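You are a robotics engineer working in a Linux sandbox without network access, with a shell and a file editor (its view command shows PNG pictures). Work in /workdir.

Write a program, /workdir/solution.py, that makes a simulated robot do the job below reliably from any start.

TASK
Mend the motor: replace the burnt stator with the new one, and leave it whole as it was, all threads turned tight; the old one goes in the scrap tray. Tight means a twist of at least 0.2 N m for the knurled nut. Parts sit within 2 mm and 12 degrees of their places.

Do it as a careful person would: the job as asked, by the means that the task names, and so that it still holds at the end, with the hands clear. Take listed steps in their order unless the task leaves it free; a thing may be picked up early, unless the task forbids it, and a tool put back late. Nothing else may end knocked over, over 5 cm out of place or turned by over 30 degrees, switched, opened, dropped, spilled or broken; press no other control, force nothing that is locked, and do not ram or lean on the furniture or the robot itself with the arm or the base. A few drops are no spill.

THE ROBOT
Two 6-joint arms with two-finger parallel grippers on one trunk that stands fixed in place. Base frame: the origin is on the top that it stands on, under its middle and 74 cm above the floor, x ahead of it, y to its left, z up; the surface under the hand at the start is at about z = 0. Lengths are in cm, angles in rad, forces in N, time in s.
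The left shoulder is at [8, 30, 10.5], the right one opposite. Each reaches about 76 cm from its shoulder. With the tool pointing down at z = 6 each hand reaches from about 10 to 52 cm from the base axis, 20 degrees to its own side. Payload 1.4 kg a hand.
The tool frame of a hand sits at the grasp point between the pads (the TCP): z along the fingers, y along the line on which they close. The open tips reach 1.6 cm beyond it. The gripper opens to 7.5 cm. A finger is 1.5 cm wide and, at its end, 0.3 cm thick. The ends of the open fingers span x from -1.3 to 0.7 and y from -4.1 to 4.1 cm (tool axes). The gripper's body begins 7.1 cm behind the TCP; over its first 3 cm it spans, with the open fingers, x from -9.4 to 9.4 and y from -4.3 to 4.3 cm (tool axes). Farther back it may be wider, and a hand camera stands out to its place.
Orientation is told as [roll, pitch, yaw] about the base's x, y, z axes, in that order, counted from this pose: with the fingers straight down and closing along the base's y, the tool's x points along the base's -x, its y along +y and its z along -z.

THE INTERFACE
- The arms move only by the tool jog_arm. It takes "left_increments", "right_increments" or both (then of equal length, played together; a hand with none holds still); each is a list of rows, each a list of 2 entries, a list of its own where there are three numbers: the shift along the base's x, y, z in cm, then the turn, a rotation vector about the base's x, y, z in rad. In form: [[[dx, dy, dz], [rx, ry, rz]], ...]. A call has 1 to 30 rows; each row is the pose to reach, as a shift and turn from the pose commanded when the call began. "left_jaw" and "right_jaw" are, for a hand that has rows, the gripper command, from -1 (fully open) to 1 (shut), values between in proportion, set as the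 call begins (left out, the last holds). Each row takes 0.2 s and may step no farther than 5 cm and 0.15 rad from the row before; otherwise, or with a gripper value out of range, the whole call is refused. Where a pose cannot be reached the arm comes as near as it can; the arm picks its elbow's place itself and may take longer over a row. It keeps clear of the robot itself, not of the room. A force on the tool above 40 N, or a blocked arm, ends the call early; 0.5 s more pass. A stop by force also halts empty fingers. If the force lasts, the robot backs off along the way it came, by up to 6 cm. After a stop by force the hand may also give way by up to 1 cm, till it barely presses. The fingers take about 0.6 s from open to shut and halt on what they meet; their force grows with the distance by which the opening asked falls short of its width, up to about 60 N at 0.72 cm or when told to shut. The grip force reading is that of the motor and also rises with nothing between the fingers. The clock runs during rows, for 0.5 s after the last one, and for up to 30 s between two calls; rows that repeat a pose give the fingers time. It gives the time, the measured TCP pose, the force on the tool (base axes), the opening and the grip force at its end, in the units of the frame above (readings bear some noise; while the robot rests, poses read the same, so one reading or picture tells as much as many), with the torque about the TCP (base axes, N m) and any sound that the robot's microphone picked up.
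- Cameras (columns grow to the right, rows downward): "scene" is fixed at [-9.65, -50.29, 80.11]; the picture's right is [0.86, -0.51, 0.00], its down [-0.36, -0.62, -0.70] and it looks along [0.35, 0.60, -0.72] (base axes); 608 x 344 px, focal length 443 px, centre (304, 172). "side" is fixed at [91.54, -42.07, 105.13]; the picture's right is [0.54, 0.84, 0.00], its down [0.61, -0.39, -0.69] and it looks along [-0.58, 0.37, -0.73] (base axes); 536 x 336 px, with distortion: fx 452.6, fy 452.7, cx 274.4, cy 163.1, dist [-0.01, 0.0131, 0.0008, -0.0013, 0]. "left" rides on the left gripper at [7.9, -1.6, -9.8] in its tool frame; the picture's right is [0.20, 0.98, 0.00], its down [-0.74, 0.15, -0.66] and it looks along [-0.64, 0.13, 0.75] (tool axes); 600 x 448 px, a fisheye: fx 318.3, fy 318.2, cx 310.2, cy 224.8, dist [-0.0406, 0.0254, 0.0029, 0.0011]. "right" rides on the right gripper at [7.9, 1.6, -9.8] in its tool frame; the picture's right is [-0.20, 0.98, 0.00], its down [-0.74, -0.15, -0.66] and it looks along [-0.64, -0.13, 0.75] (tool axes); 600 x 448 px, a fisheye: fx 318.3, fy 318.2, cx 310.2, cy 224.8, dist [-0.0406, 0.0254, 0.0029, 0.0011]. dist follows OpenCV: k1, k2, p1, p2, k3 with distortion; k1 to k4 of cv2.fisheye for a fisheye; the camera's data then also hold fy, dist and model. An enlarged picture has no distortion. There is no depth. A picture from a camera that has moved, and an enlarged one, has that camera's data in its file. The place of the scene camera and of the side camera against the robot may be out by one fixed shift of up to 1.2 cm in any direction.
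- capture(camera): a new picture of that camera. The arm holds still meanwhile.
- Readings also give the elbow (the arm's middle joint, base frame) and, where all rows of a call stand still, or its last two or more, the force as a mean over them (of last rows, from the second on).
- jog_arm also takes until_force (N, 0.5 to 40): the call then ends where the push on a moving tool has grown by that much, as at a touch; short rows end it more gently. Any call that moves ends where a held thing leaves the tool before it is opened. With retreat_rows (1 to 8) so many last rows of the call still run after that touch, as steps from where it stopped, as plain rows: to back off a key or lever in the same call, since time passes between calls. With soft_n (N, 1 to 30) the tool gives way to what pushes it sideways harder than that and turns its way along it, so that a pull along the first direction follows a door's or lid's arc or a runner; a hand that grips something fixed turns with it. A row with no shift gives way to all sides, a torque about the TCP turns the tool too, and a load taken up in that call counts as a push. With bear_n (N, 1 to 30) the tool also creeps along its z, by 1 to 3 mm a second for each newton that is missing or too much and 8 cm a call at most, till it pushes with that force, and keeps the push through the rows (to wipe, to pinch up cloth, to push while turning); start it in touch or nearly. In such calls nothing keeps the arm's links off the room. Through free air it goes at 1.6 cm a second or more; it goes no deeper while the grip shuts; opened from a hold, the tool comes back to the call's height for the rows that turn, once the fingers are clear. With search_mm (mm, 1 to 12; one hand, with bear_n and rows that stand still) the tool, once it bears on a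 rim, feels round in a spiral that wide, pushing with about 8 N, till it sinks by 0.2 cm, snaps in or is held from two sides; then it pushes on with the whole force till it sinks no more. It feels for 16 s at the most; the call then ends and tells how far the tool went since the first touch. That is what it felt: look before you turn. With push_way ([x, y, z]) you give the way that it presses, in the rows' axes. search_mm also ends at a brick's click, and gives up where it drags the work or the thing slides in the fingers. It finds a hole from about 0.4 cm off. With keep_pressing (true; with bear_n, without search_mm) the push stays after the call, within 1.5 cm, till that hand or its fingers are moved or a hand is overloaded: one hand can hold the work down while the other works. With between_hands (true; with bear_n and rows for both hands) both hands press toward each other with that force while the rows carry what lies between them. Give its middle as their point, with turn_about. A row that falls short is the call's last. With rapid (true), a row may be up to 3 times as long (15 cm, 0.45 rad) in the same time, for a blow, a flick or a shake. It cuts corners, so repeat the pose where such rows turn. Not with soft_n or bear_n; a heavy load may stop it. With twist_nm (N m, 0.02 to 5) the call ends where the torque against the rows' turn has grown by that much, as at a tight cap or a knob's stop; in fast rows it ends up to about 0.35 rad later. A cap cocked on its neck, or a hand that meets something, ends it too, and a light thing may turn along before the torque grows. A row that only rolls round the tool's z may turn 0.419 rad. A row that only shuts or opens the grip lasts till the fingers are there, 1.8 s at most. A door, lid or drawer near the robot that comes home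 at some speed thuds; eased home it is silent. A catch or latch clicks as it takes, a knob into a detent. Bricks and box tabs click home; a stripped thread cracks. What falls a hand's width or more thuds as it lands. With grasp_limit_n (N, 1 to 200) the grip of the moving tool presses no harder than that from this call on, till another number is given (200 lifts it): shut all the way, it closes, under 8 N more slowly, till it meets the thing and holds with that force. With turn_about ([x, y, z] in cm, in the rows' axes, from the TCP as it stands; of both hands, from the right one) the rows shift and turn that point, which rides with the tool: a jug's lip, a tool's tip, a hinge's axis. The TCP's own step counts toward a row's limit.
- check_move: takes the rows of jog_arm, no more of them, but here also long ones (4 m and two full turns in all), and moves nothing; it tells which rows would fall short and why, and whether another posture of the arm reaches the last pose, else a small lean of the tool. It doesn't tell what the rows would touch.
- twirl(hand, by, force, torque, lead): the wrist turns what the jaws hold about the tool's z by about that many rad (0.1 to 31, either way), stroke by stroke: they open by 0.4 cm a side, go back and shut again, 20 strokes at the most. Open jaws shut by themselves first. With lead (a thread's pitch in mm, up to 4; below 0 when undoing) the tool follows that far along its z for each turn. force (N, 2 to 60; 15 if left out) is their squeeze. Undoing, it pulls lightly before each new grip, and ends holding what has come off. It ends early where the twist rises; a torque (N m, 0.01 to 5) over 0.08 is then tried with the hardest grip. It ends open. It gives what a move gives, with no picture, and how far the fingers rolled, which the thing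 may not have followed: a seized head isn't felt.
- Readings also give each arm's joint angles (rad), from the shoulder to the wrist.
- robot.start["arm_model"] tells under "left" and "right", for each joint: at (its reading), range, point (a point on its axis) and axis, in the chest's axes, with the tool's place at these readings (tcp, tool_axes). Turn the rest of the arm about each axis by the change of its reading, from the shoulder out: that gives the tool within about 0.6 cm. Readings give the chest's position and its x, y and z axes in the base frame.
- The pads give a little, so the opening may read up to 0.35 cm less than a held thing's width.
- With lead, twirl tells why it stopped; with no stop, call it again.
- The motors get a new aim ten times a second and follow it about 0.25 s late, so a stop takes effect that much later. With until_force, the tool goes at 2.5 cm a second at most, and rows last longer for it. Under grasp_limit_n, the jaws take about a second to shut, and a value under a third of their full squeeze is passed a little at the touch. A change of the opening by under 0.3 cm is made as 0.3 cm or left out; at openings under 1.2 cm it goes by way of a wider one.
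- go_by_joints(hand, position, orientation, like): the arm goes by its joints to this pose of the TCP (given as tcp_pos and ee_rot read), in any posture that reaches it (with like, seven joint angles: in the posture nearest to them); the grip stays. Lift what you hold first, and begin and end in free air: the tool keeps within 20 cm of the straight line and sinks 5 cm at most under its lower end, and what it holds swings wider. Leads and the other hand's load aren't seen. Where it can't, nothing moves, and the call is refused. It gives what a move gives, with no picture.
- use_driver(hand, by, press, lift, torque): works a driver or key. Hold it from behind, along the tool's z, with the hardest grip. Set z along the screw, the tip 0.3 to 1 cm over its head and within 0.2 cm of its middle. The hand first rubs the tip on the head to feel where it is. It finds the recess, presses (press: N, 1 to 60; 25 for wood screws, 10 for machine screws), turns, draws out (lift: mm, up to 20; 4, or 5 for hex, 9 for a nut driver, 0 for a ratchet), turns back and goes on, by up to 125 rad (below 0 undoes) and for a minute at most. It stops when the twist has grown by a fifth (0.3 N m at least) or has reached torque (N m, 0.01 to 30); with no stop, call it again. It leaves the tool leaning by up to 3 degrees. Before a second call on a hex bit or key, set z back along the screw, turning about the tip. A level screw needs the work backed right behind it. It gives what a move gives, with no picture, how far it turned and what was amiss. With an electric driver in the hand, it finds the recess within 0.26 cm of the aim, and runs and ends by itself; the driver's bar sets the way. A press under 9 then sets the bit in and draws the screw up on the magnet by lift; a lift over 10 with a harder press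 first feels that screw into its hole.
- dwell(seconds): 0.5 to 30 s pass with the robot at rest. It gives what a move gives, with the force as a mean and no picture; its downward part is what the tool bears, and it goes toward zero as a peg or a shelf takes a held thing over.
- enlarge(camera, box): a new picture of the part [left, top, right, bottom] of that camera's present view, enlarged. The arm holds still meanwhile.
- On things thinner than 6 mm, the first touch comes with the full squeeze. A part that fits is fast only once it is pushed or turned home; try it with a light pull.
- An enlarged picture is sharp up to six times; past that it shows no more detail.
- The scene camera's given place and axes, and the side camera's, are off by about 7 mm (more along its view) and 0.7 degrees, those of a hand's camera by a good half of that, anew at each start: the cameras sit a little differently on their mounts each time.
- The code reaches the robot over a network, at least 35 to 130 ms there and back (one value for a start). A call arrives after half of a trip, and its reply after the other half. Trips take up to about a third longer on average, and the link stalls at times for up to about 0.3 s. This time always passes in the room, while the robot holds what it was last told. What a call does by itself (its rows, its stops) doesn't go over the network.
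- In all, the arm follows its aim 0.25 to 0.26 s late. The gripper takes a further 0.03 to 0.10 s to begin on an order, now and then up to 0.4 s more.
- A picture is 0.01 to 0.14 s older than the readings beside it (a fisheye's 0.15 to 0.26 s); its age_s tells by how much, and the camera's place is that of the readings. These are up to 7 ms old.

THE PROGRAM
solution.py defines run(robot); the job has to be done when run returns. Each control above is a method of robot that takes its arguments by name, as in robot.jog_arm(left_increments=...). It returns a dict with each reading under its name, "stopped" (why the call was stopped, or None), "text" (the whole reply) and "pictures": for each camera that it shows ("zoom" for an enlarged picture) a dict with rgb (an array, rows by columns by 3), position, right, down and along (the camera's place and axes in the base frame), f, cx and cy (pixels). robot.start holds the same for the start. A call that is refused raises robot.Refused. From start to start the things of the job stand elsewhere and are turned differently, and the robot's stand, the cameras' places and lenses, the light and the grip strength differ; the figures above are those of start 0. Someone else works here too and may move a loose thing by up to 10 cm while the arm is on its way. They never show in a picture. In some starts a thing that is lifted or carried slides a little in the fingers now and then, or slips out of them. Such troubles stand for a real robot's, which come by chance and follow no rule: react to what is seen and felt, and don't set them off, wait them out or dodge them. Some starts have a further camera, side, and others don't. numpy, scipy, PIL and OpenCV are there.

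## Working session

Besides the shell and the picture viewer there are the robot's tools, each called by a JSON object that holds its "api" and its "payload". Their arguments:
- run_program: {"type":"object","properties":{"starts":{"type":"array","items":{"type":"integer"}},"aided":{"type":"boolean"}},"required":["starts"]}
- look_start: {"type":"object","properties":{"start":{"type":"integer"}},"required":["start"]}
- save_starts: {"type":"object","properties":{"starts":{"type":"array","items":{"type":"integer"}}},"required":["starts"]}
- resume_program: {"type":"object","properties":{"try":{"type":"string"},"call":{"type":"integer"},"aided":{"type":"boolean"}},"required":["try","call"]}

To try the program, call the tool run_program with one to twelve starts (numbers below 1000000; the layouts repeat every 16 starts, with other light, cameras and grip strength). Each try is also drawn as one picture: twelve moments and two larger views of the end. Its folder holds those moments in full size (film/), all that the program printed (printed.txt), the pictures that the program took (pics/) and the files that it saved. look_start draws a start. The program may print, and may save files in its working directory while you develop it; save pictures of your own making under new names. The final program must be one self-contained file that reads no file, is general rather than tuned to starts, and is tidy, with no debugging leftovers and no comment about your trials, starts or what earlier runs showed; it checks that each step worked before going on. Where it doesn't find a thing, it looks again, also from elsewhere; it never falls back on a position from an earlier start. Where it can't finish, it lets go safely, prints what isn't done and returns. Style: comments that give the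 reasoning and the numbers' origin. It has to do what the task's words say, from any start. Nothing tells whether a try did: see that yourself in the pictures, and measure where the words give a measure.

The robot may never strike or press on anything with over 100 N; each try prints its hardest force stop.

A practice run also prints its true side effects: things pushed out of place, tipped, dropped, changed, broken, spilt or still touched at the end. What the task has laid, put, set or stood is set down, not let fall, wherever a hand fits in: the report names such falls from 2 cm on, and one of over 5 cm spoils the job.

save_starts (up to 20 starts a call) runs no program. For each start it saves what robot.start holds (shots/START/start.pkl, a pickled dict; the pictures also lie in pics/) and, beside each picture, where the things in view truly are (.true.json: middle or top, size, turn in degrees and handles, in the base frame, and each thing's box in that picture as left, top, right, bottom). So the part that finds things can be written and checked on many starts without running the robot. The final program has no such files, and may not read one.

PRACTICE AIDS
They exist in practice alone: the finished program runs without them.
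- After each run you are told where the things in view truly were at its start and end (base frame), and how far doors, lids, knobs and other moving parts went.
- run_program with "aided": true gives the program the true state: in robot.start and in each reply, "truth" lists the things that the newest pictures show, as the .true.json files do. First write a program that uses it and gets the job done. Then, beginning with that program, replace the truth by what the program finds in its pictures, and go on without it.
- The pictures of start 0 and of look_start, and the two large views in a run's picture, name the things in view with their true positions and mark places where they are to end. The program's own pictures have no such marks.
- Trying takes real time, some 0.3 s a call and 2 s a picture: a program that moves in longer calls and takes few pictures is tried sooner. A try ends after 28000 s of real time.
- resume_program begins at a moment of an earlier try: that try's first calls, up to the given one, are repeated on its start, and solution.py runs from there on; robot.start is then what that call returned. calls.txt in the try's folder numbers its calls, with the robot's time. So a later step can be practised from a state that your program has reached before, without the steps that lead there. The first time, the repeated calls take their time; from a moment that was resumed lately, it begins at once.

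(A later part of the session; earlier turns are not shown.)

```bash
cd /workdir/dev; cat src/60_job.py
```

```text
# ---- The job ----

LEAD = 0.125 / (2 * np.pi)  # cm that the nut travels for each rad: the shaft is an M8
TIGHT = 0.34  # N m: the 0.2 that is asked for, and the wrist's friction of up to 0.14
FIRM = 0.55  # N m: about as much as the hardest grip passes on before the fingers slide


class Job(Handler):
    """The steps. Each tells whether it has worked, and can be begun again from whatever it has left."""

    def persist(self, step, part):
        """Do a step until it has worked; a part that slips out or falls over is got back first."""
        remedy = None
        for _ in range(9):
            try:
                if remedy:
                    remedy(part)
                remedy = None
                if step(part):
                    return
            except Slipped as slip:  #D
                note("SLIPPED", slip)  #D
                remedy = self.recover  #D
            except Slipped:
                remedy = self.recover
            except Missing:
                note("MISSING", part.name)  #D
                if remedy == self.stand_up and not part.place:
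                    raise
                remedy = self.stand_up
        raise Trouble("%s does not work out for the %s" % (step.__name__.replace("_", " "), part.name))

    def recover(self, part):
        """Open the empty fingers, and find the part that should have been in them."""
        self.busy.open(jaws_for(part))
        self.seek(part)

    def measure(self, hand):
        """Where the held part is, by fresh looks at the motor and at the part."""
        if self.sight(hand):
            self.inspect(hand)
        return hand.pose @ hand.hold

    def aim(self, hand, z):
        """Bring the held part down to the height z, centred and upright over the shaft."""
        home = hand.part.home
        for i in range(14):
            now = self.measure(hand)
            note("  aim", z, now.p - home.p * [1, 1, 0], np.degrees(now.to(home)[3:]))  #D
            # The chamfers take up 0.2 cm; the longer it takes, the more of that is used.
            if now.p[2] < z + 0.2 and apart(now.p, home.p) < 0.05 + 0.007 * i and now.lean < 0.012 + 0.001 * i:
                return
            goal = Pose(home.R, np.r_[home.p[:2], z + 0.45 * max(now.p[2] - z - 0.1, 0)])
            hand.follow([goal @ hand.hold.inv], step=0.8)

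    def slip_on(self, hand):
        """Lower the held part along the shaft; tells whether it has come to rest on its seat."""
        part = hand.part
        for gate in part.gates:
            # A part that is caught on an edge is lifted off it, aimed anew and pressed a little harder.
            for attempt in range(4):
                self.aim(hand, gate + 0.3)
                pressed = self.lower(hand, (hand.pose @ hand.hold).p[2] - gate + 0.6, 0.6 + 0.2 * attempt)
                note("  gate", gate, (hand.pose @ hand.hold).p[2], pressed)  #D
                if (hand.pose @ hand.hold).p[2] < gate - 0.45:
                    break
                hand.shift(UP * (pressed + 0.8))
            else:
                return False
        pressed = 0
        for _ in range(3):
            pressed += self.lower(hand, (hand.pose @ hand.hold).p[2] - part.seat + 1, 0.7)
            z = self.measure(hand).p[2]
            note("  seat", part.name, (hand.pose @ hand.hold).p - part.home.p, pressed)  #D
            if z < part.seat + 0.1:
                self.let_go(hand, pressed)
                return True
        hand.shift(UP * pressed)
        return False

    def seated(self, part):
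        """Look whether a part is in its place: within 1.5 mm in height and 8 degrees in its turn."""
        hand, home = self.fitter, part.home
        part.place = home
        above = self.busy is hand and apart(hand.pose.p, home.p) <= 2
        if not (above and self.sight(hand) and self.look(hand, part, 1.0)):
            self.seek(part)
        note("SEATED?", part.name, part.place.p - home.p, np.degrees(wrap(part.place.yaw - home.yaw)))  #D
        return np.linalg.norm(part.place.p - home.p) < 0.15 and abs(wrap(part.place.yaw - home.yaw)) < 0.14

    def take_off(self, part):
        """Lift a part off the shaft and stand it on the table."""
        if self.bench.on_motor(part.place):
            wanted = self.motor_grips(part)
            self.park(self.fetch(part, wanted), self.tray_grips() if part is self.burnt else wanted)
        return not self.bench.on_motor(part.place)

    def put_on(self, part):
        """Bring a part to its seat, unless it is there."""
        if self.bench.on_motor(part.place) and self.seated(part):
            return True
        wanted = self.motor_grips(part)
        hand = self.fetch(part, wanted)
        note("PUT ON", part.name)  #D
        self.travel(hand, part.home @ hand.hold.inv)
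        if not self.slip_on(hand):
            self.park(hand, wanted)
            return False
        return self.seated(part)

    def note_turn(self, part, successor):
        """See how a part is turned on the shaft; the one that goes there later has to be turned alike."""
        if not self.look_on_shaft(part, part.home.R):
            raise Trouble("the %s is not to be seen" % part.name)
        part.home = successor.home = Pose(part.place.R @ spin(successor.drag), part.home.p)

    def tray_hand(self):
        return min(self.hands, key=lambda hand: apart(hand.base, self.bench.tray.p))

    def tray_place(self, grip):
        """The best place on the tray's floor for the burnt stator in this grip, with its effort."""
        floor = [self.bench.tray([x, y, FLOOR]) for x, y in ((0, 0), (2, 0), (-2, 0), (0, 1.3), (0, -1.3))]
        return min(((0.3 * apart(p, floor[0]) + self.effort(self.burnt, place, grip), place)
                    for p in floor for place in all_ways_round(p)), key=lambda c: c[0])

    def tray_grips(self):
        """It may stand any way round in the tray, so only the hand's lean matters."""
        hand = self.tray_hand()
        efforts = {pitch: self.tray_place(Grip(hand, 0, pitch))[0] for pitch in PITCHES}
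        grips = {grip: efforts[grip.pitch] for grip in all_grips(self.burnt, [hand]) if efforts[grip.pitch] < np.inf}
        if not grips:
            raise Trouble("the scrap tray is out of reach")
        return grips

    def throw_out(self, part):
        """Stand a part in the tray, unless a look shows that it is in there."""
        def red(view, cells):
            """Whether these cells show the tray's floor: the tray is loose, and may have been moved."""
            image = overhead(view, FLOOR)
            seen = cells & (image.mean(2) > 0)
            note("  red", seen.sum(), (tint(image)[seen][:, 0] > 0.3).mean())  #D
            return seen.any() and (tint(image)[seen][:, 0] > 0.3).mean() > 0.8

        hand = self.tray_hand()
        self.find_tray([hand])
        if self.bench.level(part.place.p) == FLOOR and not self.look(hand, part, 1.6):
            self.seek(part)
        if self.bench.level(part.place.p) != FLOOR:
            hand = self.fetch(part, self.tray_grips())
            if not self.set_down(hand, self.tray_place(hand.grip)[1], red):
                self.park(hand, self.tray_grips())
        return self.bench.level(part.place.p) == FLOOR

    def swing(self):
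        """Half of the widest stroke that the wrist can make round the nut."""
        radius = round(apart(self.bench.motor.p, self.fitter.base))
        for half in (1.625, 1.5, 1.25, 1.0):
            if all(self.fitter.slack(radius, z, s * half, PITCHES[0]) > 0.06 for s in (-1, 1) for z in (9, TRAVEL)):
                return half
        return 0.75

    def turn_nut(self, angle, **options):
        """Swing the hand round the shaft, following the thread."""
        hand, axis = self.fitter, Pose(None, self.bench.motor.p)
        return hand.follow([axis @ Pose(spin(a), UP * LEAD * a) @ axis.inv @ hand.pose
                            for a in np.linspace(0, angle, int(abs(angle) / 0.135) + 2)[1:]], **options)

    def grip_nut(self, end):
        """Shut the fingers on the nut, with the hand at one end (1 or -1) of its stroke."""
        hand, nut, motor = self.fitter, self.nut, self.bench.motor
        yaw = hand.bearing(motor.p) + end * self.swing()
        goal = stance(motor(UP * (nut.place.p[2] + nut.grip)), yaw)
        if apart(hand.pose(UP * FINGER), motor.p) > 0.8 or self.busy is not hand:
            self.travel(hand, goal, jaws_for(nut))
        else:
            back = wrap(yaw - hand.bearing(motor.p)) - wrap(hand.pose.yaw - hand.bearing(motor.p))
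            tips = motor(UP * hand.pose(UP * FINGER)[2])
            hand.follow([stance(tips, yaw - a) for a in np.linspace(back, 0, int(abs(back) / 0.135) + 2)[1:]])
        self.sight(hand)
        if not self.look(hand, nut, 0.8):
            return False
        goal = stance(motor(UP * (nut.place.p[2] + nut.grip)), yaw)
        hand.settle(goal, 0.12)
        # At 45 N the fingers slide on the nut at about 0.4 N m, which spares the thread.
        return hand.shut(nut, 45)

    def nut_comes_away(self):
        """Pull lightly: on its thread the nut gives under 1 mm, a free one comes along."""
        hand = self.fitter
        z = hand.pose.p[2]
        hand.shift(UP * 0.8, 0.3)
        if 0.15 < hand.pose.p[2] - z < 0.45:
            hand.shift(UP * 0.4, 0.3)
            hand.shift(-UP * 0.4 * (hand.pose.p[2] - z < 0.45))
        note("  pull", hand.pose.p[2] - z)  #D
        if hand.pose.p[2] - z > 0.45:
            return True
        hand.shift(-UP * 0.8, 0.3)
        return False

    def unscrew(self, nut):
        """Turn the nut off stroke by stroke, and stand it on the table."""
        hand = self.fitter
        # Its 7.5 mm of thread take six turns; strokes for more than twice that are allowed.
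        for _ in range(int(45 / self.swing())):
            if not self.bench.on_motor(nut.place):
                return True
            if not self.grip_nut(-1):
                self.recover(nut)
                continue
            hold = hand.pose.inv @ Pose(spin(hand.pose.yaw), nut.place.p)
            self.turn_nut(2 * self.swing())
            # The thread ends 0.5 mm under the tip.
            if nut.place.p[2] > TIP - 0.5 and self.nut_comes_away():
                hand.part, hand.grip, hand.hold, nut.place = nut, Grip(hand, 0, PITCHES[0]), hold, None
                self.rise(hand)
                self.park(hand, {hand.grip: 0})
                return True
            hand.open(jaws_for(nut))
        return False

    def start_nut(self, nut):
        """Set the nut on the shaft's tip and turn it until the thread holds it."""
        wanted = {Grip(self.fitter, 0, PITCHES[0]): 0}
        hand = self.fetch(nut, wanted)
        nut.home = Pose(spin(hand.bearing(nut.home.p) + self.swing()), nut.home.p)
        note("START NUT")  #D
        for _ in range(3):
            self.travel(hand, nut.home @ hand.hold.inv)
            self.aim(hand, TIP + 0.3)
            pressed = self.lower(hand, 1.2, 0.4)
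            note("  rests", self.measure(hand).p, pressed)  #D
            self.turn_nut(-2 * self.swing(), twist_nm=TIGHT)
            hand.shift(UP * pressed)
            if not self.nut_comes_away():
                nut.place = Pose(None, self.bench.motor(UP * TIP))
                hand.open(jaws_for(nut))
                return True
        self.park(hand, wanted)
        return False

    def strain(self, most, steps):
        """Turn on with the hardest grip in steps that add up to 0.14 N m each, and wait instead
        while the twist is over the most. Gives the greatest twist that is met."""
        hand, twists = self.fitter, [0.0]
        hand.shut(self.nut, 60)
        while len(twists) <= steps and wrap(hand.pose.yaw - hand.bearing(self.bench.motor.p)) > -self.swing():
            if twists[-1] < most:
                self.turn_nut(-0.04)
            twists.append(hand.twist(0.5 if twists[-1] < most else 1.5))
        note("STRAIN", *twists)  #D
        return max(twists)

    def bell_ahead(self):
        """How far the bell still is from being turned as it was found. The nut hides its far half."""
        found = self.bell.home @ Pose(spin(-self.bell.drag))
        view = self.fitter.picture(found(UP * self.bell.height), 3.5)
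        return self.bell.turn(view, view.pose.inv @ found, 0, np.pi / 2)

    def tighten(self, nut):
        """Bring the nut from its first firm touch to its stop; tells whether it is tight there.

        At first most of the twist is only friction on the clamped parts, which creep round under
        it, so that the twist does not last. It is therefore held, grip after grip, until the bell
        has been dragged as far as the nut's last 40 degrees take it, or does not follow any more."""
        aheads, twists = [], []
        while len(twists) < 8 and self.grip_nut(1):
            aheads.append(self.bell_ahead())
            note("AHEAD", np.degrees(aheads[-1]), dev_yaws())  #D
            if len(twists) > 1 and (aheads[-1] < 0.05 or aheads[-3] - aheads[-1] < 0.035):
                break
            twists.append(self.strain(FIRM, 20))
            self.fitter.open(jaws_for(nut))
        self.fitter.open(jaws_for(nut))
        return len(twists) > 1 and max(twists[-2:]) > TIGHT and self.seated(nut)

    def screw_on(self, nut):
        """Run the nut down stroke by stroke until it meets the collar, and tighten it."""
        if not self.bench.on_motor(nut.place) and not self.start_nut(nut):
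            return False
        for stroke in range(int(45 / self.swing())):
            if not self.grip_nut(1):
                self.recover(nut)
                return False
            over = nut.place.p[2] - nut.seat
            note("AHEAD", np.degrees(self.bell_ahead()), dev_yaws())  #D
            # When it looks seated, half of the wrist's range is kept for feeling whether it is.
            last = over < 0.03
            stopped = self.turn_nut(-self.swing() * (1 if last else 2), twist_nm=0.25)
            twist = self.strain(TIGHT, 10) if stopped or last else 0
            note("TWIST", bool(stopped), twist, over)  #D
            self.fitter.open(jaws_for(nut))
            if twist > TIGHT and over < 0.2:
                return self.tighten(nut)
            # Stiff far above its seat, or not sinking: it sits askew and has to come off again.
            if twist > TIGHT or over > 0.6 and stroke * self.swing() > 9:
                self.unscrew(nut)
                return False
        return False

    def steps(self):
        """What has to be done, in its order."""
        nut, collar, bell, spacer, burnt, new = self.bench.parts
        yield "find the things", self.get_bearings
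        yield "unscrew the nut", partial(self.persist, self.unscrew, nut)
        for part, successor in (collar, None), (bell, bell), (spacer, None), (burnt, new):
            if successor:
                yield "see how the %s is turned" % part.name, partial(self.note_turn, part, successor)
            yield "take off the " + part.name, partial(self.persist, self.take_off, part)
        yield "put the burnt stator in the tray", partial(self.persist, self.throw_out, burnt)
        for part in new, spacer, bell, collar:
            yield "put on the " + part.name, partial(self.persist, self.put_on, part)
        yield "screw the nut on tight", partial(self.persist, self.screw_on, nut)
        yield "see that the burnt stator is still in the tray", partial(self.persist, self.throw_out, burnt)

    def stand_back(self):
        """Put down what is still held, and take the hands away."""
        hand = self.busy
        if not hand:
            return
        with suppress(Trouble):
            if hand.part:
                self.park(hand, {hand.grip: 0})
            else:
                hand.open(max(hand.opening, 5))
        if hand.part:  # no better place was found than the one right under the hand
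            self.let_go(hand, self.lower(hand, hand.pose(UP * FINGER)[2] + 0.5, 0.4))
        self.rest()


def run(robot):
    """Do the steps in turn; where one cannot be done, say what is left and let go."""
    robot = Spy(robot)  #D
    job = Job(robot)
    steps = list(job.steps())
    steps = dev_steps(job, steps)  #D
    try:
        while steps:
            note("STEP", steps[0][0])  #D
            steps[0][1]()
            steps.pop(0)
            dev_save(job, len(steps))  #D
    except Exception as trouble:  # whatever has stopped the work, the hands still have to let go
        note(__import__("traceback").format_exc())  #D
        print("Stopped: %s. Not done: %s." % (trouble, "; ".join(name for name, _ in steps)))
    try:
        job.stand_back()
    except (Trouble, robot.Refused) as trouble:
        print("The hands are not clear: %s." % trouble)
```

```bash
cd /workdir/dev; ls ../runs | tail -30; cat exp_audit.py; cat lg.sh; cat sm.sh; cat nutz.py
```

```text
025_start246
026_start247
026_start248
026_start249
026_start250
026_start251
026_start252
026_start253
026_start254
026_start255
026_start256
026_start257
026_start258
027_start243
027_start244
027_start250
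027_start258
028_start248
029_start248
030_start248
031_start248
031_start250
032_start248
033_start248
034_start244
034_start248
034_start250
034_start259
034_start260
034_start261

_old=dev_steps
def yaws():
    return ' '.join(f"{t['name'].split()[-1][:4]}{t['yaw']:.0f}"+(f"z{t['centre'][2]}" if 'nut' in t['name'] else '') for t in _S['truth'] if t['name'].split()[-1] in('nut','collar','bell') and 'yaw' in t)
def nutyaw():
    return [t['yaw'] for t in _S['truth'] if 'nut' in t['name']][0]
def profile(job,tag,sign,n,end,every=4,pull=0):
    hand=job.fitter
    job.grip_nut(end);hand.shut(job.nut,60)
    if pull: hand.shift(UP*pull,0.3)
    note('PROFILE',tag,yaws())
    for k in range(n//every):
        tw=[]
        for _ in range(every):
            job.turn_nut(0.04*sign);tw.append(hand.twist())
        r=hand.reply;hand.picture()
        note('PROFILE  ',' '.join(f'{t:5.2f}' for t in tw),f'hand{np.degrees(hand.pose.yaw):.0f}',yaws(),r['left_force'],r['left_wrist_torque'][:2],hand.opening)
    if pull: hand.shift(-UP*pull,0.3)
    hand.open(jaws_for(job.nut))
def back_to(job,yaw):
    hand=job.fitter
    for _ in range(3):
        job.grip_nut(-0.7);hand.shut(job.nut,60);d=wrap(np.radians(yaw-nutyaw()))
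        if d>0.06: job.turn_nut(d)
        hand.open(jaws_for(job.nut));hand.picture()
        if wrap(np.radians(yaw-nutyaw()))<0.1: return
def dev_steps(job,steps):
    steps=_old(job,steps)
    def nutz(): return [t['centre'][2] for t in _S['truth'] if 'nut' in t['name']][0]
    def go():
        hand=job.fitter;job.grip_nut(-0.8);y0=nutyaw();y=yaws();hand.shut(job.nut,60);tw=[]
        for rnd in range(8):
            for k in range(12):
                job.turn_nut(0.08);tw.append(hand.twist());hand.picture()
                if nutz()>9.85: note('AUDIT past contact',(nutyaw()-y0)%360,y,' '.join(f'{-t:.2f}'[1:] for t in tw[:8]));hand.open(5);return
            hand.open(jaws_for(job.nut));job.grip_nut(-0.8);hand.shut(job.nut,60)
    return steps[:-1]+[('audit',go)]
#!/bin/bash
# lg.sh run 'from-pattern' nlines [exclude]
sed -n "/$2/,\$p" /workdir/runs/$1/log.txt | grep -v -E "${4:-      jog|SAVED}" | sed 's/  */ /g; s/\[("left joints.*//; s/\[ /[/g' | cut -c1-${5:-170} | head -${3:-30}
#!/bin/bash
# sm.sh RUN : short summary of each start
for d in /workdir/runs/$1_start*; do echo "== $(basename $d) $(cat $d/printed.txt | cut -c1-150)"; grep -E "SLIPPED|SEEK|FAILED|STRAIN|heard|Error" $d/log.txt | sed 's/  */ /g; s/\[("left joints.*heard/heard/' | grep -v "^\[2[0-9] .*SEEK new" | cut -c1-130; done
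import re,sys,glob,numpy as np
for d in sorted(sum((glob.glob(f'/workdir/runs/{r}_start*') for r in sys.argv[1:]),[])):
    L=open(d+'/log.txt').read()
    out=[]
    for name,txt,sg in(('off',L[L.index('STEP unscrew'):L.index('STEP take off the collar')],1),('on',L[L.rindex('START NUT'):],-1)):
        r=[(float(m[0].split()[2]),float(m[1])+0.65,float(m[2])) for m in re.findall(r'look nut \S+ \[([^]]*)\].*z(\S+) y(\S+) t',txt)]
        r=np.array([x for x in r if x[1]>9])
        a=r[:,2].copy()
        for i in range(1,len(a)): a[i]=a[i-1]+sg*((sg*(r[i,2]-r[i-1,2])+30)%360-30)
        a-=a[0] if sg>0 else a[-1]
        z0=r[:,1]-a*0.125/360
        out.append(f"{name}: y{r[0 if sg>0 else -1,2]:5.0f} centre {z0.max()-0.05:.3f}..{z0.min()+0.05:.3f} seen {np.median(r[:,0]-a*0.125/360):.3f} range {abs(a).max():.0f}")
    print(d[-12:],' | '.join(out))
```

```bash
cd /workdir/runs; for d in 025_* 026_* 034_*; do echo -n "$d: "; awk '/START NUT/{f=1} f&&/pull|rests/{printf "%s | ", $0}' $d/log.txt | sed 's/  */ /g' | cut -c1-220; echo; done
```

```text
025_start216: [638 722s] rests [26.54 8.61 9.89] 0.50 | [641 730s] pull 0.07 | 

025_start225: [648 706s] rests [31.56 13.6 9.97] 0.41 | [651 714s] pull 0.08 | 

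025_start237: [625 688s] rests [35.99 22.35 9.92] 0.49 | [628 696s] pull 0.04 | 

025_start238: [700 769s] rests [31.18 7.7 9.85] 0.55 | [703 777s] pull 0.02 | 

025_start239: [620 683s] rests [36. 17.66 9.88] 0.57 | [623 692s] pull 0.04 | 

025_start240: [640 729s] rests [31.38 13.28 9.85] 0.51 | [643 737s] pull 0.06 | 

025_start241: [670 712s] rests [31.4 13.73 9.85] 0.52 | [673 719s] pull 0.05 | 

025_start242: [694 781s] rests [36.56 18.67 9.85] 0.61 | [697 788s] pull 0.07 | 

025_start243: [622 697s] rests [36.3 17.89 10.18] 0.44 | [625 705s] pull 0.05 | 

025_start244: [653 702s] rests [31.16 12.89 9.87] 0.57 | [656 710s] pull 0.05 | 

025_start245: [660 746s] rests [35.99 17.78 9.86] 0.41 | [663 754s] pull 0.05 | 

025_start246: [650 750s] rests [36. 17.75 9.84] 0.52 | [653 759s] pull 0.07 | 

026_start247: [654 682s] rests [36.03 7.91 9.89] 0.51 | [657 690s] pull 0.05 | 

026_start248: [679 738s] rests [26.6 8.73 9.91] 0.50 | [682 746s] pull 0.04 | 

026_start249: [617 671s] rests [31.31 13.22 9.84] 0.58 | [620 679s] pull 0.02 | 

026_start250: [671 726s] rests [26.04 11.97 9.98] 0.58 | [674 734s] pull 0.05 | 

026_start251: [641 714s] rests [36.65 18.79 9.86] 0.52 | [644 721s] pull 0.06 | 

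026_start252: [632 688s] rests [38.1 15.13 9.85] 0.48 | [635 696s] pull 0.05 | 

026_start253: [619 680s] rests [35.95 22.42 9.89] 0.46 | [622 688s] pull 0.04 | 

026_start254: [637 703s] rests [31.01 7.74 9.85] 0.52 | [640 711s] pull 0.04 | 

026_start255: [580 651s] rests [36.01 17.61 9.86] 0.51 | [583 659s] pull 0.07 | 

026_start256: [620 722s] rests [31.4 13.27 9.99] 0.43 | [625 732s] pull 0.92 | [644 748s] rests [31.41 13.6 10.01] 0.58 | [647 756s] pull 0.71 | [673 775s] rests [31.36 13.23 10.01] 0.60 | [676 784s] pull 0.08 | 

026_start257: [636 747s] rests [31.47 13.97 9.85] 0.45 | [639 755s] pull 0.04 | 

026_start258: [606 674s] rests [36.42 18.69 9.88] 0.44 | [609 681s] pull 0.07 | 

034_start244: [689 732s] rests [31.13 12.82 9.97] 0.63 | [692 740s] pull 0.84 | [711 755s] rests [31.17 12.89 9.85] 0.46 | [714 763s] pull 0.06 | 

034_start248: [630 699s] rests [26.63 8.66 9.92] 0.54 | [633 707s] pull 0.04 | 

034_start250: [626 703s] rests [26.04 12.4 9.83] 0.50 | [629 711s] pull 0.03 | 

034_start259: [609 687s] rests [36.23 18.09 9.84] 0.57 | [612 695s] pull 0.06 | 

034_start260: [630 703s] rests [31.11 12.91 9.84] 0.43 | [633 711s] pull 0.05 | 

034_start261: [665 786s] rests [36.05 17.86 9.86] 0.59 | [668 795s] pull 0.06 | 
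```

```bash
cd /workdir/runs; for d in 034_start244 034_start248; do echo == $d; sed -n '/START NUT/,$p' $d/log.txt | grep -E "AHEAD|STRAIN|TWIST|AUDIT|pull|rests" | sed 's/  */ /g' | cut -c1-230; done; echo; sed -n '/START NUT/,$p' 026_start256/log.txt | grep -E "AHEAD|STRAIN|TWIST|AUDIT|pull|rests|heard"| sed 's/  */ /g' | cut -c1-200 | tail -22; ls 034_start244
```

```text
== 034_start244
[689 732s] rests [31.13 12.82 9.97] 0.63
[692 740s] pull 0.84
[711 755s] rests [31.17 12.89 9.85] 0.46
[714 763s] pull 0.06
[723 774s] AHEAD 18.72 spac-87 bell-71 coll-91 nut143z10.5
[724 780s] TWIST False 0 0.67
[732 790s] AHEAD 19.48 spac-87 bell-71 coll-91 nut-41z10.4
[733 796s] TWIST False 0 0.65
[741 805s] AHEAD 17.84 spac-87 bell-71 coll-91 nut134z10.4
[742 811s] TWIST False 0 0.54
[752 823s] AHEAD 18.62 spac-87 bell-71 coll-91 nut-52z10.3
[753 829s] TWIST False 0 0.53
[761 839s] AHEAD 19.43 spac-87 bell-71 coll-91 nut122z10.2
[762 844s] TWIST False 0 0.44
[772 855s] AHEAD 19.15 spac-87 bell-71 coll-91 nut-63z10.2
[773 861s] TWIST False 0 0.36
[781 871s] AHEAD 19.23 spac-87 bell-71 coll-91 nut112z10.1
[782 876s] TWIST False 0 0.32
[792 888s] AHEAD 18.88 spac-87 bell-71 coll-91 nut-72z10.0
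[793 893s] TWIST False 0 0.23
[800 902s] AHEAD 18.34 spac-87 bell-71 coll-91 nut103z10.0
[801 908s] TWIST False 0 0.19
[809 918s] AHEAD 18.91 spac-87 bell-71 coll-91 nut-84z9.9
[810 924s] TWIST False 0 0.07
[820 935s] AHEAD 17.66 spac-87 bell-71 coll-91 nut91z9.8
[840 958s] STRAIN 0.00 0.16 0.27 0.27 0.41 0.21 0.33 0.28 0.34 0.23 0.32
[840 958s] TWIST True 0.41 0.09
[848 965s] AHEAD 10.67 spac-94 bell-79 coll-101 nut33z9.8
[889 1002s] STRAIN 0.00 0.24 0.28 0.34 0.38 0.38 0.39 0.42 0.44 0.45 0.44 0.41 0.41 0.41 0.38 0.34 0.42 0.37 0.33 0.30 0.29
[896 1007s] AHEAD -5.01 spac-109 bell-97 coll-122 nut8z9.8
[936 1044s] STRAIN 0.00 0.25 0.39 0.42 0.44 0.38 0.41 0.35 0.34 0.30 0.23 0.19 0.21 0.29 0.35 0.40 0.53 0.55 0.38 0.48 0.53
[946 1052s] AHEAD -14.90 spac-117 bell-108 coll-134 nut-5z9.8
[1098 1158s] AUDIT past contact 99.00 bell-108 coll-134 nut-5z9.8 .24 .25 .22 .29 .35 .46 .47 .41
== 034_start248
[630 699s] rests [26.63 8.66 9.92] 0.54
[633 707s] pull 0.04
[644 720s] AHEAD 19.18 spac-90 bell-69 coll-90 nut147z10.5
[645 726s] TWIST False 0 0.71
[652 735s] AHEAD 18.05 spac-90 bell-69 coll-90 nut-39z10.4
[653 741s] TWIST False 0 0.65
[661 751s] AHEAD 18.97 spac-90 bell-69 coll-90 nut135z10.4
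[662 756s] TWIST False 0 0.58
[670 767s] AHEAD 23.00 spac-90 bell-69 coll-90 nut-49z10.3
[671 772s] TWIST False 0 0.52
[679 782s] AHEAD 19.88 spac-90 bell-69 coll-90 nut125z10.2
[680 788s] TWIST False 0 0.48
[688 799s] AHEAD 21.83 spac-90 bell-69 coll-90 nut-60z10.2
[689 804s] TWIST False 0 0.37
[696 814s] AHEAD 18.95 spac-90 bell-69 coll-90 nut115z10.1
[697 820s] TWIST False 0 0.35
[706 831s] AHEAD 17.88 spac-90 bell-69 coll-90 nut-71z10.0
[707 837s] TWIST False 0 0.30
[714 846s] AHEAD 18.50 spac-90 bell-69 coll-90 nut103z10.0
[715 852s] TWIST False 0 0.23
[725 864s] AHEAD 18.09 spac-90 bell-69 coll-90 nut-81z9.9
[726 869s] TWIST False 0 0.14
[736 881s] AHEAD 19.49 spac-90 bell-69 coll-90 nut96z9.9
[754 904s] STRAIN 0.00 0.17 0.24 0.33 0.34 0.27 0.38 0.30 0.47 0.34 0.27
[754 904s] TWIST True 0.47 0.11
[762 910s] AHEAD 14.69 spac-91 bell-72 coll-95 nut70z9.8
[797 949s] STRAIN 0.00 0.19 0.24 0.23 0.29 0.38 0.46 0.54 0.55 0.43 0.56 0.43 0.61 0.47 0.64 0.53 0.62 0.48 0.65 0.50 0.58
[805 956s] AHEAD 7.72 spac-96 bell-81 coll-107 nut56z9.8
[843 994s] STRAIN 0.00 0.27 0.47 0.51 0.44 0.41 0.41 0.38 0.33 0.23 0.26 0.33 0.40 0.49 0.57 0.48 0.63 0.53 0.63 0.53 0.65
[852 1001s] AHEAD 3.57 spac-99 bell-86 coll-114 nut49z9.8
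[884 1041s] STRAIN 0.00 0.30 0.53 0.58 0.50 0.63 0.52 0.64 0.51 0.64 0.55 0.47 0.63 0.53 0.56 0.52 0.55 0.51 0.55 0.47 0.57
[891 1046s] AHEAD -2.05 spac-103 bell-92 coll-121 nut40z9.8
[1050 1161s] AUDIT past contact 56.00 bell-92 coll-121 nut40z9.8 .29 .20 .32 .49 .62 .61 .53 .39

[620 722s] rests [31.4 13.27 9.99] 0.43
[625 732s] pull 0.92
[644 748s] rests [31.41 13.6 10.01] 0.58
[647 756s] pull 0.71
[673 775s] rests [31.36 13.23 10.01] 0.60
[676 784s] pull 0.08
[687 804s] TWIST False 0 0.70
[695 820s] TWIST False 0 0.63
[705 838s] TWIST False 0 0.56
[715 857s] TWIST False 0 0.50
[723 873s] TWIST False 0 0.41
[733 891s] TWIST False 0 0.38
[741 908s] TWIST False 0 0.31
[749 924s] TWIST False 0 0.25
[756 939s] TWIST False 0 0.16
[764 955s] TWIST False 0 0.15
[786 982s] STRAIN [0.0, 0.18, 0.32, 0.32, 0.38, 0.44, 0.39, 0.47]
[786 982s] TWIST True 0.47 0.07
calls.txt
film
film.png
finds.pk
log.txt
pics
printed.txt
solution.py
state0.pk
state1.pk
state10.pk
state11.pk
state12.pk
state13.pk
state14.pk
state2.pk
state3.pk
state4.pk
state5.pk
state6.pk
state7.pk
state8.pk
state9.pk
```

```bash
cd /workdir/dev; python3 nutz.py 025 026 034; cat dbg2.py | head -90
```

```text
025_start216 off: y  -90 centre 9.834..9.841 seen 9.194 range 2043 | on: y   80 centre 9.826..9.842 seen 9.230 range 1880
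025_start225 off: y  -90 centre 9.834..9.850 seen 9.223 range 2061 | on: y   83 centre 9.830..9.845 seen 9.218 range 1893
025_start237 off: y  -90 centre 9.834..9.843 seen 9.229 range 2037 | on: y   74 centre 9.840..9.847 seen 9.216 range 1881
025_start238 off: y  -90 centre 9.833..9.840 seen 9.221 range 2046 | on: y   89 centre 9.840..9.847 seen 9.237 range 1881
025_start239 off: y  -90 centre 9.833..9.838 seen 9.214 range 2050 | on: y   77 centre 9.826..9.843 seen 9.223 range 1878
025_start240 off: y  -90 centre 9.828..9.835 seen 9.235 range 2041 | on: y   75 centre 9.841..9.848 seen 9.250 range 1875
025_start241 off: y  -90 centre 9.834..9.836 seen 9.205 range 2056 | on: y   78 centre 9.831..9.846 seen 9.213 range 1890
025_start242 off: y  -90 centre 9.806..9.850 seen 9.213 range 1999 | on: y  -13 centre 9.832..9.850 seen 9.238 range 1922
025_start243 off: y  -90 centre 9.833..9.839 seen 9.220 range 2049 | on: y   70 centre 9.824..9.841 seen 9.234 range 1885
025_start244 off: y  -90 centre 9.828..9.835 seen 9.219 range 2038 | on: y   69 centre 9.840..9.848 seen 9.244 range 1878
025_start245 off: y  -90 centre 9.829..9.835 seen 9.211 range 2038 | on: y   73 centre 9.825..9.842 seen 9.217 range 1881
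025_start246 off: y  -90 centre 9.834..9.840 seen 9.214 range 2046 | on: y   76 centre 9.825..9.841 seen 9.227 range 1880
026_start247 off: y  -90 centre 9.834..9.837 seen 9.215 range 2053 | on: y   71 centre 9.831..9.847 seen 9.231 range 1892
026_start248 off: y  -90 centre 9.835..9.843 seen 9.209 range 2037 | on: y   87 centre 9.841..9.848 seen 9.249 range 1876
026_start249 off: y  -90 centre 9.828..9.835 seen 9.200 range 2040 | on: y   70 centre 9.827..9.843 seen 9.230 range 1876
026_start250 off: y  -90 centre 9.833..9.840 seen 9.205 range 2044 | on: y  -25 centre 9.829..9.843 seen 9.235 range 1974
026_start251 off: y  -90 centre 9.834..9.850 seen 9.223 range 2061 | on: y   74 centre 9.831..9.848 seen 9.248 range 1892
026_start252 off: y -135 centre 9.832..9.840 seen 9.192 range 2045 | on: y   39 centre 9.826..9.842 seen 9.214 range 1880
026_start253 off: y  -90 centre 9.833..9.840 seen 9.221 range 2045 | on: y   85 centre 9.826..9.843 seen 9.228 range 1877
026_start254 off: y  -90 centre 9.829..9.836 seen 9.205 range 2036 | on: y   50 centre 9.820..9.836 seen 9.201 range 1895
026_start255 off: y  -90 centre 9.834..9.840 seen 9.228 range 2044 | on: y   80 centre 9.827..9.844 seen 9.225 range 1877
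026_start256 off: y  -90 centre 9.830..9.837 seen 9.231 range 2039 | on: y   38 centre 9.838..9.845 seen 9.236 range 1906
026_start257 off: y  -90 centre 9.835..9.837 seen 9.233 range 2054 | on: y   68 centre 9.832..9.849 seen 9.220 range 1889
026_start258 off: y  -90 centre 9.834..9.850 seen 9.221 range 2062 | on: y   60 centre 9.827..9.843 seen 9.220 range 1902
034_start244 off: y  -90 centre 9.828..9.835 seen 9.230 range 2039 | on: y   82 centre 9.750..9.722 seen 9.133 range 2221
034_start248 off: y  -90 centre 9.835..9.842 seen 9.210 range 2039 | on: y   75 centre 9.843..9.850 seen 9.268 range 1872
034_start250 off: y  -90 centre 9.832..9.839 seen 9.212 range 2048 | on: y   54 centre 9.842..9.849 seen 9.234 range 1914
034_start259 off: y  -90 centre 9.834..9.840 seen 9.211 range 2044 | on: y   73 centre 9.824..9.841 seen 9.216 range 1883
034_start260 off: y  -90 centre 9.834..9.841 seen 9.243 range 2042 | on: y   20 centre 9.832..9.840 seen 9.247 range 1923
034_start261 off: y  -90 centre 9.829..9.835 seen 9.247 range 2037 | on: y  102 centre 9.750..9.731 seen 9.106 range 2214


import pickle as _pk, time as _time, os as _os
np.set_printoptions(suppress=True,linewidth=200,precision=2)
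_S={'truth':[],'calls':0,'clock':0,'pic':0}
def note(*a):
    with open('log.txt','a') as f: print(f"[{_S['calls']} {_S['clock']:.0f}s]",*[f'{x:.2f}' if isinstance(x,float) else x for x in a],file=f)
def truth(part):
    name=getattr(part,'name',part)
    for t in _S['truth']:
        if name in t['name'] and 'centre' in t: return f"| true {t['centre'][:2]} z{t['centre'][2]-getattr(part,'height',0)/2:.2f} y{t['yaw']} t{t['tilt']}"
    return ''
def jog_note(h,rows,o):
    r=h.reply;s=h.side;P=h.pose
    extra=[(k,v) for k,v in r.items() if not k.startswith(('left','right','chest','stopped')) and k not in('clock','stopped','text','pictures','truth')]
    note('      jog',s[0],len(rows),np.array(rows[-1][:3]),'tips',P(UP*FINGER),'yaw',round(np.degrees(P.yaw)),'lag',h.lag,'F',r[s+'_force'],'T',r[s+'_wrist_torque'],'o',r[s+'_opening'],r['stopped'] or '',extra or '')
class Spy:
    def __init__(self,robot):
        self.robot=robot;self.start=robot.start;self.Refused=robot.Refused
        if RESUME: self.start=_blob()['start']
        s=self.start;_S['start']={k:v for k,v in s.items() if k not in('pictures','truth','text')}
        _S['start']['pictures']={c:dict(s['pictures'][c],rgb=np.zeros_like(s['pictures'][c]['rgb'])) for c in('left','right')}
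    def __getattr__(self,name):
        def call(**k):
            r=getattr(self.robot,name)(**k);_S['calls']+=1;_S['clock']=r.get('clock',_S['clock'])
            if r.get('pictures'): _S['truth']=r.get('truth',[])
            return r
        return call
def _state(job):
    H=[{k:(v if k!='part' else v and v.name) for k,v in vars(h).items() if k in('mount','told','error','lag','hold','part','points','axes','at','limits','home','base')} for h in job.hands]
    b=job.bench;pose=lambda P:P and (P.R,P.p)
    for h in H:
        for k in('mount','told','hold','home'): h[k]=pose(h[k])
    return dict(H=H,busy=job.busy and job.busy.side,parts=[(pose(p.place),pose(p.home)) for p in b.parts],motor=pose(b.motor),tray=pose(b.tray),calls=_S['calls'],
        maps={k:getattr(b,k).astype(np.float16 if k in('free','from_leaflet') else bool) for k in('bare','white','free','from_leaflet')},start=_S['start'])
def dev_save(job,left):
    import zlib
    open(f'state{left}.pk','wb').write(zlib.compress(_pk.dumps(_state(job))));note('SAVED',left)
RESUME=None
def _blob():
    import zlib,base64
    return _pk.loads(zlib.decompress(base64.b85decode(RESUME[1])))
def _record(cls):
    inner=cls.find
    def find(self,view,guesses,*a,**k):
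        out=inner(self,view,guesses,*a,**k)
        if (type(self) is Stator)==(cls is Stator):
            with open('finds.pk','ab') as f: _pk.dump(dict(call=_S['calls'],name=self.name,guesses=[(g.R,g.p) for g in guesses],a=a,k=k,T=(out[0].R,out[0].p),agreement=out[1],pose=(view.pose.R,view.pose.p),truth=truth(self)),f)
        return out
    cls.find=find
_record(Part);_record(Stator)
def dev_steps(job,steps):
    if not RESUME: return steps
    left=RESUME[0];s=_blob();pose=lambda t:t and Pose(*t);b=job.bench
    for h,d in zip(job.hands,s['H']):
        for k,v in d.items(): setattr(h,k,pose(v) if k in('mount','told','hold','home') else v)
    job.busy={'left':job.hands[0],'right':job.hands[1]}.get(s['busy']);b.motor,b.tray=pose(s['motor']),pose(s['tray'])
    for p,(a,c) in zip(b.parts,s['parts']): p.place,p.home=pose(a),pose(c)
    for k,v in s['maps'].items(): setattr(b,k,v.astype(np.float32) if v.dtype!=bool else v)
    _S['calls']=s['calls']
    r=job.hands[0].robot.dwell(seconds=0.5)
    for h in job.hands: h.take(r)
    return steps[len(steps)-left:]


def dev_yaws():
    return ' '.join(f"{t['name'].split()[-1][:4]}{t['yaw']:.0f}"+(f"z{t['centre'][2]}" if 'nut' in t['name'] else '') for t in _S['truth'] if t['name'].split()[-1] in('nut','collar','bell','spacer') and 'yaw' in t)
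```

```bash
cd /workdir/runs; for d in 026_start250 025_start242 026_start256 034_start260; do echo == $d; sed -n '/START NUT/,$p' $d/log.txt | grep -E "look nut|STRAIN|TWIST True|AUDIT|pull|rests|look bell|SEATED" | sed 's/  */ /g' | sed -E 's/look nut.*\| true \[[^]]*\]/nut/' | cut -c1-150 | awk '/nut z/{printf "%s %s; ", $(NF-2), $(NF-1); next} {print "\n" $0}' | grep -v '^$'; done
```

```text
== 026_start250
[671 726s] rests [26.04 11.97 9.98] 0.58
[674 734s] pull 0.05
z9.85 y149.0; z9.85 y-37.0; z9.75 y138.0; z9.65 y-47.0; z9.65 y128.0; z9.55 y-57.0; z9.45 y117.0; z9.45 y-68.0; z9.35 y107.0; z9.25 y-78.0; z9.25 y97.0; 
[803 945s] STRAIN [0.0, 0.2, 0.3, 0.29, 0.27, 0.3, 0.21, 0.21, 0.19, 0.26, 0.31, 0.33, 0.38, 0.41]
[803 945s] TWIST True 0.41 0.08
z9.15 y-25.0; 
[806 946s] SEATED? nut [0.08 0.01 0.01] 0.00
== 025_start242
[694 781s] rests [36.56 18.67 9.85] 0.61
[697 788s] pull 0.07
z9.85 y109.0; z9.85 y-33.0; z9.75 y-175.0; z9.75 y43.0; z9.65 y-99.0; z9.65 y118.0; z9.55 y-23.0; z9.55 y-165.0; z9.45 y51.0; z9.45 y-91.0; z9.35 y126.0; z9.35 y-16.0; z9.25 y-157.0; z9.25 y60.0; 
[834 1007s] STRAIN [0.0, 0.2, 0.3, 0.34, 0.4, 0.41, 0.44, 0.47]
[834 1007s] TWIST True 0.47 0.11
z9.15 y-13.0; 
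[837 1008s] SEATED? nut [-0.01 0.01 0.06] -0.00
== 026_start256
[620 722s] rests [31.4 13.27 9.99] 0.43
[625 732s] pull 0.92
[644 748s] rests [31.41 13.6 10.01] 0.58
[647 756s] pull 0.71
[673 775s] rests [31.36 13.23 10.01] 0.60
[676 784s] pull 0.08
z9.85 y144.0; z9.75 y-39.0; z9.75 y137.0; z9.65 y-48.0; z9.55 y125.0; z9.55 y-62.0; z9.45 y113.0; z9.45 y-72.0; z9.35 y103.0; z9.25 y-82.0; z9.25 y91.0; 
[786 982s] STRAIN [0.0, 0.18, 0.32, 0.32, 0.38, 0.44, 0.39, 0.47]
[786 982s] TWIST True 0.47 0.07
z9.15 y38.0; 
[789 983s] SEATED? nut [-0.03 0.01 0.05] 0.00
== 034_start260
[630 703s] rests [31.11 12.91 9.84] 0.43
[633 711s] pull 0.05
z9.85 y143.0; z9.75 y-41.0; z9.75 y134.0; z9.65 y-53.0; z9.55 y121.0; z9.55 y-64.0; z9.45 y112.0; z9.45 y-73.0; z9.35 y102.0; z9.25 y-84.0; z9.25 y89.0; 
[759 908s] STRAIN 0.00 0.23 0.32 0.34 0.29 0.39 0.29 0.38 0.36 0.26 0.48
[759 908s] TWIST True 0.48 0.06
z9.15 y27.0; 
[809 954s] STRAIN 0.00 0.21 0.28 0.40 0.46 0.48 0.51 0.55 0.42 0.50 0.50 0.51 0.42 0.40 0.37 0.36 0.31 0.24 0.17 0.18 0.30
z9.15 y18.0; 
[855 999s] STRAIN 0.00 0.23 0.24 0.25 0.16 0.31 0.38 0.41 0.47 0.51 0.56 0.53 0.57 0.46 0.52 0.59 0.40 0.48 0.50 0.45 0.37
z9.15 y10.0; 
[903 1044s] STRAIN 0.00 0.30 0.42 0.40 0.43 0.34 0.27 0.22 0.21 0.24 0.39 0.46 0.51 0.58 0.50 0.61 0.48 0.54 0.51 0.50 0.47
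z9.15 y5.0; 
[949 1089s] STRAIN 0.00 0.27 0.52 0.50 0.45 0.44 0.45 0.38 0.34 0.28 0.25 0.18 0.29 0.35 0.49 0.59 0.50 0.63 0.54 0.65 0.54
z9.15 y-1.0; z9.15 y-1.0; 
[962 1098s] SEATED? nut [ 0.08 -0. 0.04] 0.00
z9.15 y-1.0; z9.15 y5.0; z9.15 y12.0; z9.15 y20.0; 
[1130 1218s] AUDIT past contact 54.00 bell-93 coll-122 nut-1z9.8 .34 .39 .30 .21 .27 .49 .61 .56
```

```bash
cd /workdir/dev; ./lg.sh 034_start244 'START NUT' 60 'SAVED|aim|sight|inspect' 200 | grep -v "^\[[0-9]* [0-9]*s\] *mount" | tail -48
```

```text
[692 740s] jog l 3 [0. 0. 0.8] tips [30.6 12.6 11.05] yaw -127 lag [-0.08 -0.39 0.25] F [-3.2, 3.2, -2.8] T [0.05, -0.09, 0.05] o 2.62 
[692 740s] pull 0.84
[693 742s] jog l 3 [0. -0. 1.35] tips [30.66 12.58 12.47] yaw -127 lag [-0.14 -0.37 0.18] F [-4.0, 2.6, -3.3] T [0.01, -0.04, 0.05] o 2.62 
[694 748s] jog l 30 [0.02 -0.32 -0.13] tips [30.99 12.71 12.39] yaw 58 lag [-0.04 -0.2 0.19] F [-2.0, 2.5, -0.9] T [-0.04, -0.04, -0.01] o 2.62 
[697 749s] jog l 2 [-0. 0.19 -1.07] tips [30.97 12.61 11.31] yaw 59 lag [-0.02 -0.05 0.2 ] F [2.6, -1.3, 3.0] T [0.07, 0.06, -0.02] o 2.62 
[700 750s] jog l 1 [0.09 0.21 -0.49] tips [30.9 12.75 10.83] yaw 59 lag [0.02 -0.05 0.18] F [2.6, -2.4, 2.6] T [0.06, -0.02, 0.03] o 2.62 
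[703 752s] jog l 1 [0.05 0.07 -0.2 ] tips [31.01 12.77 10.6 ] yaw 59 lag [-0.05 -0.02 0.2 ] F [1.9, -2.3, 1.1] T [0.08, -0.01, 0.03] o 2.62 
[706 753s] jog l 1 [-0. -0. -0.24] tips [30.97 12.78 10.31] yaw 59 lag [0. -0.05 0.24] F [1.1, -2.2, 0.6] T [0.06, 0.01, 0.02] o 2.62 
[707 753s] jog l 1 [-0. -0. -0.24] tips [31.09 12.87 10.12] yaw 59 lag [-0.12 -0.13 0.2 ] F [2.6, -1.9, 1.0] T [0.04, -0.02, 0.07] o 2.62 
[708 754s] jog l 1 [-0. -0. -0.24] tips [31.11 12.88 10.11] yaw 59 lag [-0.14 -0.14 -0.03] F [1.7, -3.1, 2.7] T [0.09, -0.01, 0.05] o 2.62 
[709 755s] jog l 1 [-0. -0. -0.24] tips [31.12 12.87 10.1 ] yaw 59 lag [-0.14 -0.13 -0.26] F [3.0, -2.6, 5.4] T [0.24, 0.14, 0.07] o 2.62 
[711 755s] rests [31.17 12.89 9.85] 0.46
[712 761s] jog l 25 [0.03 0.32 -0.06] tips [30.9 12.44 9.95] yaw -127 lag [-0.31 -0.1 -0.19] F [-3.5, 2.3, -0.7] T [0.05, 0.11, 0.03] o 2.62 
[713 762s] jog l 1 [0. 0. 0.46] tips [30.87 12.47 9.96] yaw -127 lag [-0.3 -0.12 0.26] F [-1.6, 1.1, -2.0] T [-0.04, -0.1, 0.02] o 2.62 
[714 763s] jog l 3 [0. 0. 0.8] tips [30.84 12.62 10.02] yaw -127 lag [-0.29 -0.25 1. ] F [-3.8, 1.2, -8.3] T [-0.07, -0.15, 0.07] o 2.62 
[714 763s] pull 0.06
[715 764s] jog l 3 [-0. -0. -0.8] tips [30.92 12.49 9.99] yaw -127 lag [-0.36 -0.12 0.23] F [2.1, -1.0, 0.9] T [0.01, -0.04, 0.03] o 2.62 
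[716 765s] jog l 2 [0. 0. 0.] tips [30.89 12.48 9.99] yaw -127 lag [-0.34 -0.11 0.23] F [1.4, -1.3, -0.2] T [0.08, -0.03, -0.02] o 4.81 
[717 771s] jog l 26 [-0.27 -0.31 0.03] tips [30.54 12.6 9.99] yaw 58 lag [0.13 0.04 0.22] F [-2.4, 1.1, -1.1] T [-0.04, 0.01, -0.07] o 4.81 
[719 771s] look nut 0.93 [31.09 12.73 9.87] [-0. 0.56] | true [31.0, 13.0] z9.85 y143.0 t0
[720 772s] jog l 1 [0.43 0.15 0.09] tips [30.88 12.73 10.22] yaw 59 lag [0.17 -0.02 0.1 ] F [-4.2, 2.6, -3.6] T [0.03, -0.07, -0.08] o 4.81 
[721 773s] jog l 1 [0.13 0.01 -0.1 ] tips [31.01 12.78 10.16] yaw 59 lag [0.18 -0.06 0.06] F [-2.3, 0.5, -0.9] T [0.0, 0.02, -0.03] o 4.81 
[722 774s] jog l 2 [0. 0. 0.] tips [31.09 12.8 10.15] yaw 59 lag [0.1 -0.08 0.07] F [-2.3, 0.2, -0.2] T [0.09, 0.21, 0.01] o 2.62 
[723 774s] AHEAD 18.72 spac-87 bell-71 coll-91 nut143z10.5
[724 780s] jog l 25 [-0.02 0.21 -0.06] tips [30.92 12.46 10.12] yaw -127 lag [-0.06 0.01 0.04] F [1.2, -0.5, 1.9] T [0.07, 0.19, 0.05] o 2.59 
[724 780s] TWIST False 0 0.67
[725 781s] jog l 2 [0. 0. 0.] tips [30.91 12.51 10.09] yaw -127 lag [-0.05 -0.03 0.06] F [1.7, -0.7, 0.9] T [-0.02, 0.05, 0.07] o 4.81 
[726 786s] jog l 24 [-0.21 -0.23 0. ] tips [31.1 12.46 9.97] yaw 57 lag [-0.14 0.22 0.18] F [-0.9, 0.6, -1.2] T [-0.06, 0.0, -0.08] o 4.81 
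[728 786s] look nut 0.79 [31.06 12.72 9.85] [-0. 0.77] | true [31.0, 13.0] z9.75 y-41.0 t0
[729 787s] jog l 1 [-0.2 0.16 0.15] tips [31.02 12.59 9.98] yaw 58 lag [-0.19 0.21 0.32] F [3.3, -2.4, 0.6] T [-0.06, -0.02, -0.02] o 4.81 
[730 788s] jog l 1 [-0.02 0.14 0.11] tips [31.01 12.66 10.08] yaw 59 lag [-0.19 0.28 0.34] F [1.6, -1.5, -0.7] T [-0.03, 0.0, 0.04] o 4.81 
[731 790s] jog l 2 [0. 0. 0.] tips [31.05 12.61 10.14] yaw 59 lag [-0.22 0.32 0.29] F [0.4, -0.4, 0.5] T [0.04, 0.16, -0.03] o 2.62 
[732 790s] AHEAD 19.48 spac-87 bell-71 coll-91 nut-41z10.4
[733 796s] jog l 25 [0.04 0.6 -0.06] tips [30.97 12.59 10.1 ] yaw -127 lag [-0.41 0.47 0.26] F [1.1, -0.3, -0.6] T [0.17, 0.38, 0.06] o 2.65 
[733 796s] TWIST False 0 0.65
[734 797s] jog l 2 [0. 0. 0.] tips [30.63 12.95 10.1 ] yaw -127 lag [-0.09 0.13 0.26] F [-0.6, 0.3, -0.5] T [-0.06, -0.03, 0.02] o 4.83 
[735 802s] jog l 24 [0.06 -0.68 0. ] tips [31.1 12.66 10.15] yaw 58 lag [-0.18 0.19 0.2 ] F [3.5, -1.9, 1.3] T [-0.07, 0.03, -0.08] o 4.83 
[737 802s] look nut 0.94 [31.08 12.72 9.74] [-0. 0.68] | true [31.0, 13.0] z9.75 y134.0 t0
[738 804s] jog l 1 [-0.1 -0.06 -0.14] tips [30.9 12.81 9.97] yaw 59 lag [-0.18 0.02 0.25] F [2.1, -1.3, -0.1] T [-0.04, 0.01, -0.03] o 4.83 
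[739 804s] jog l 1 [0.1 -0.08 0.02] tips [30.93 12.8 9.96] yaw 59 lag [-0.11 -0.04 0.28] F [0.1, 1.1, -1.0] T [-0.05, -0.01, -0.04] o 4.83 
[740 805s] jog l 2 [0. 0. 0.] tips [31.01 12.77 9.93] yaw 59 lag [-0.18 -0.01 0.31] F [0.5, 1.0, -0.2] T [-0.07, 0.1, -0.04] o 2.65 
[741 805s] AHEAD 17.84 spac-87 bell-71 coll-91 nut134z10.4
[742 811s] jog l 25 [0.08 0.26 -0.06] tips [30.81 12.33 9.9 ] yaw -127 lag [-0.2 0.21 0.28] F [3.6, -1.7, -0.2] T [-0.06, 0.35, 0.1] o 2.65 
[742 811s] TWIST False 0 0.54
[743 813s] jog l 2 [0. 0. 0.] tips [30.84 12.31 9.88] yaw -127 lag [-0.23 0.22 0.3 ] F [-0.4, -0.3, -0.2] T [0.0, 0.0, -0.01] o 4.83 
[744 818s] jog l 24 [-0.14 -0.06 0.01] tips [30.96 12.77 9.92] yaw 57 lag [-0.18 0.15 0.26] F [1.9, -1.2, 1.1] T [-0.08, -0.02, -0.09] o 4.83 
[746 818s] look nut 0.79 [31.09 12.71 9.73] [-0. 1.33] | true [31.0, 13.0] z9.65 y-52.0 t0
[747 819s] jog l 1 [-0.08 -0.19 0.07] tips [30.77 12.91 9.89] yaw 59 lag [-0.04 -0.06 0.35] F [1.8, 0.9, -2.6] T [-0.07, -0.01, -0.1] o 4.83 
```

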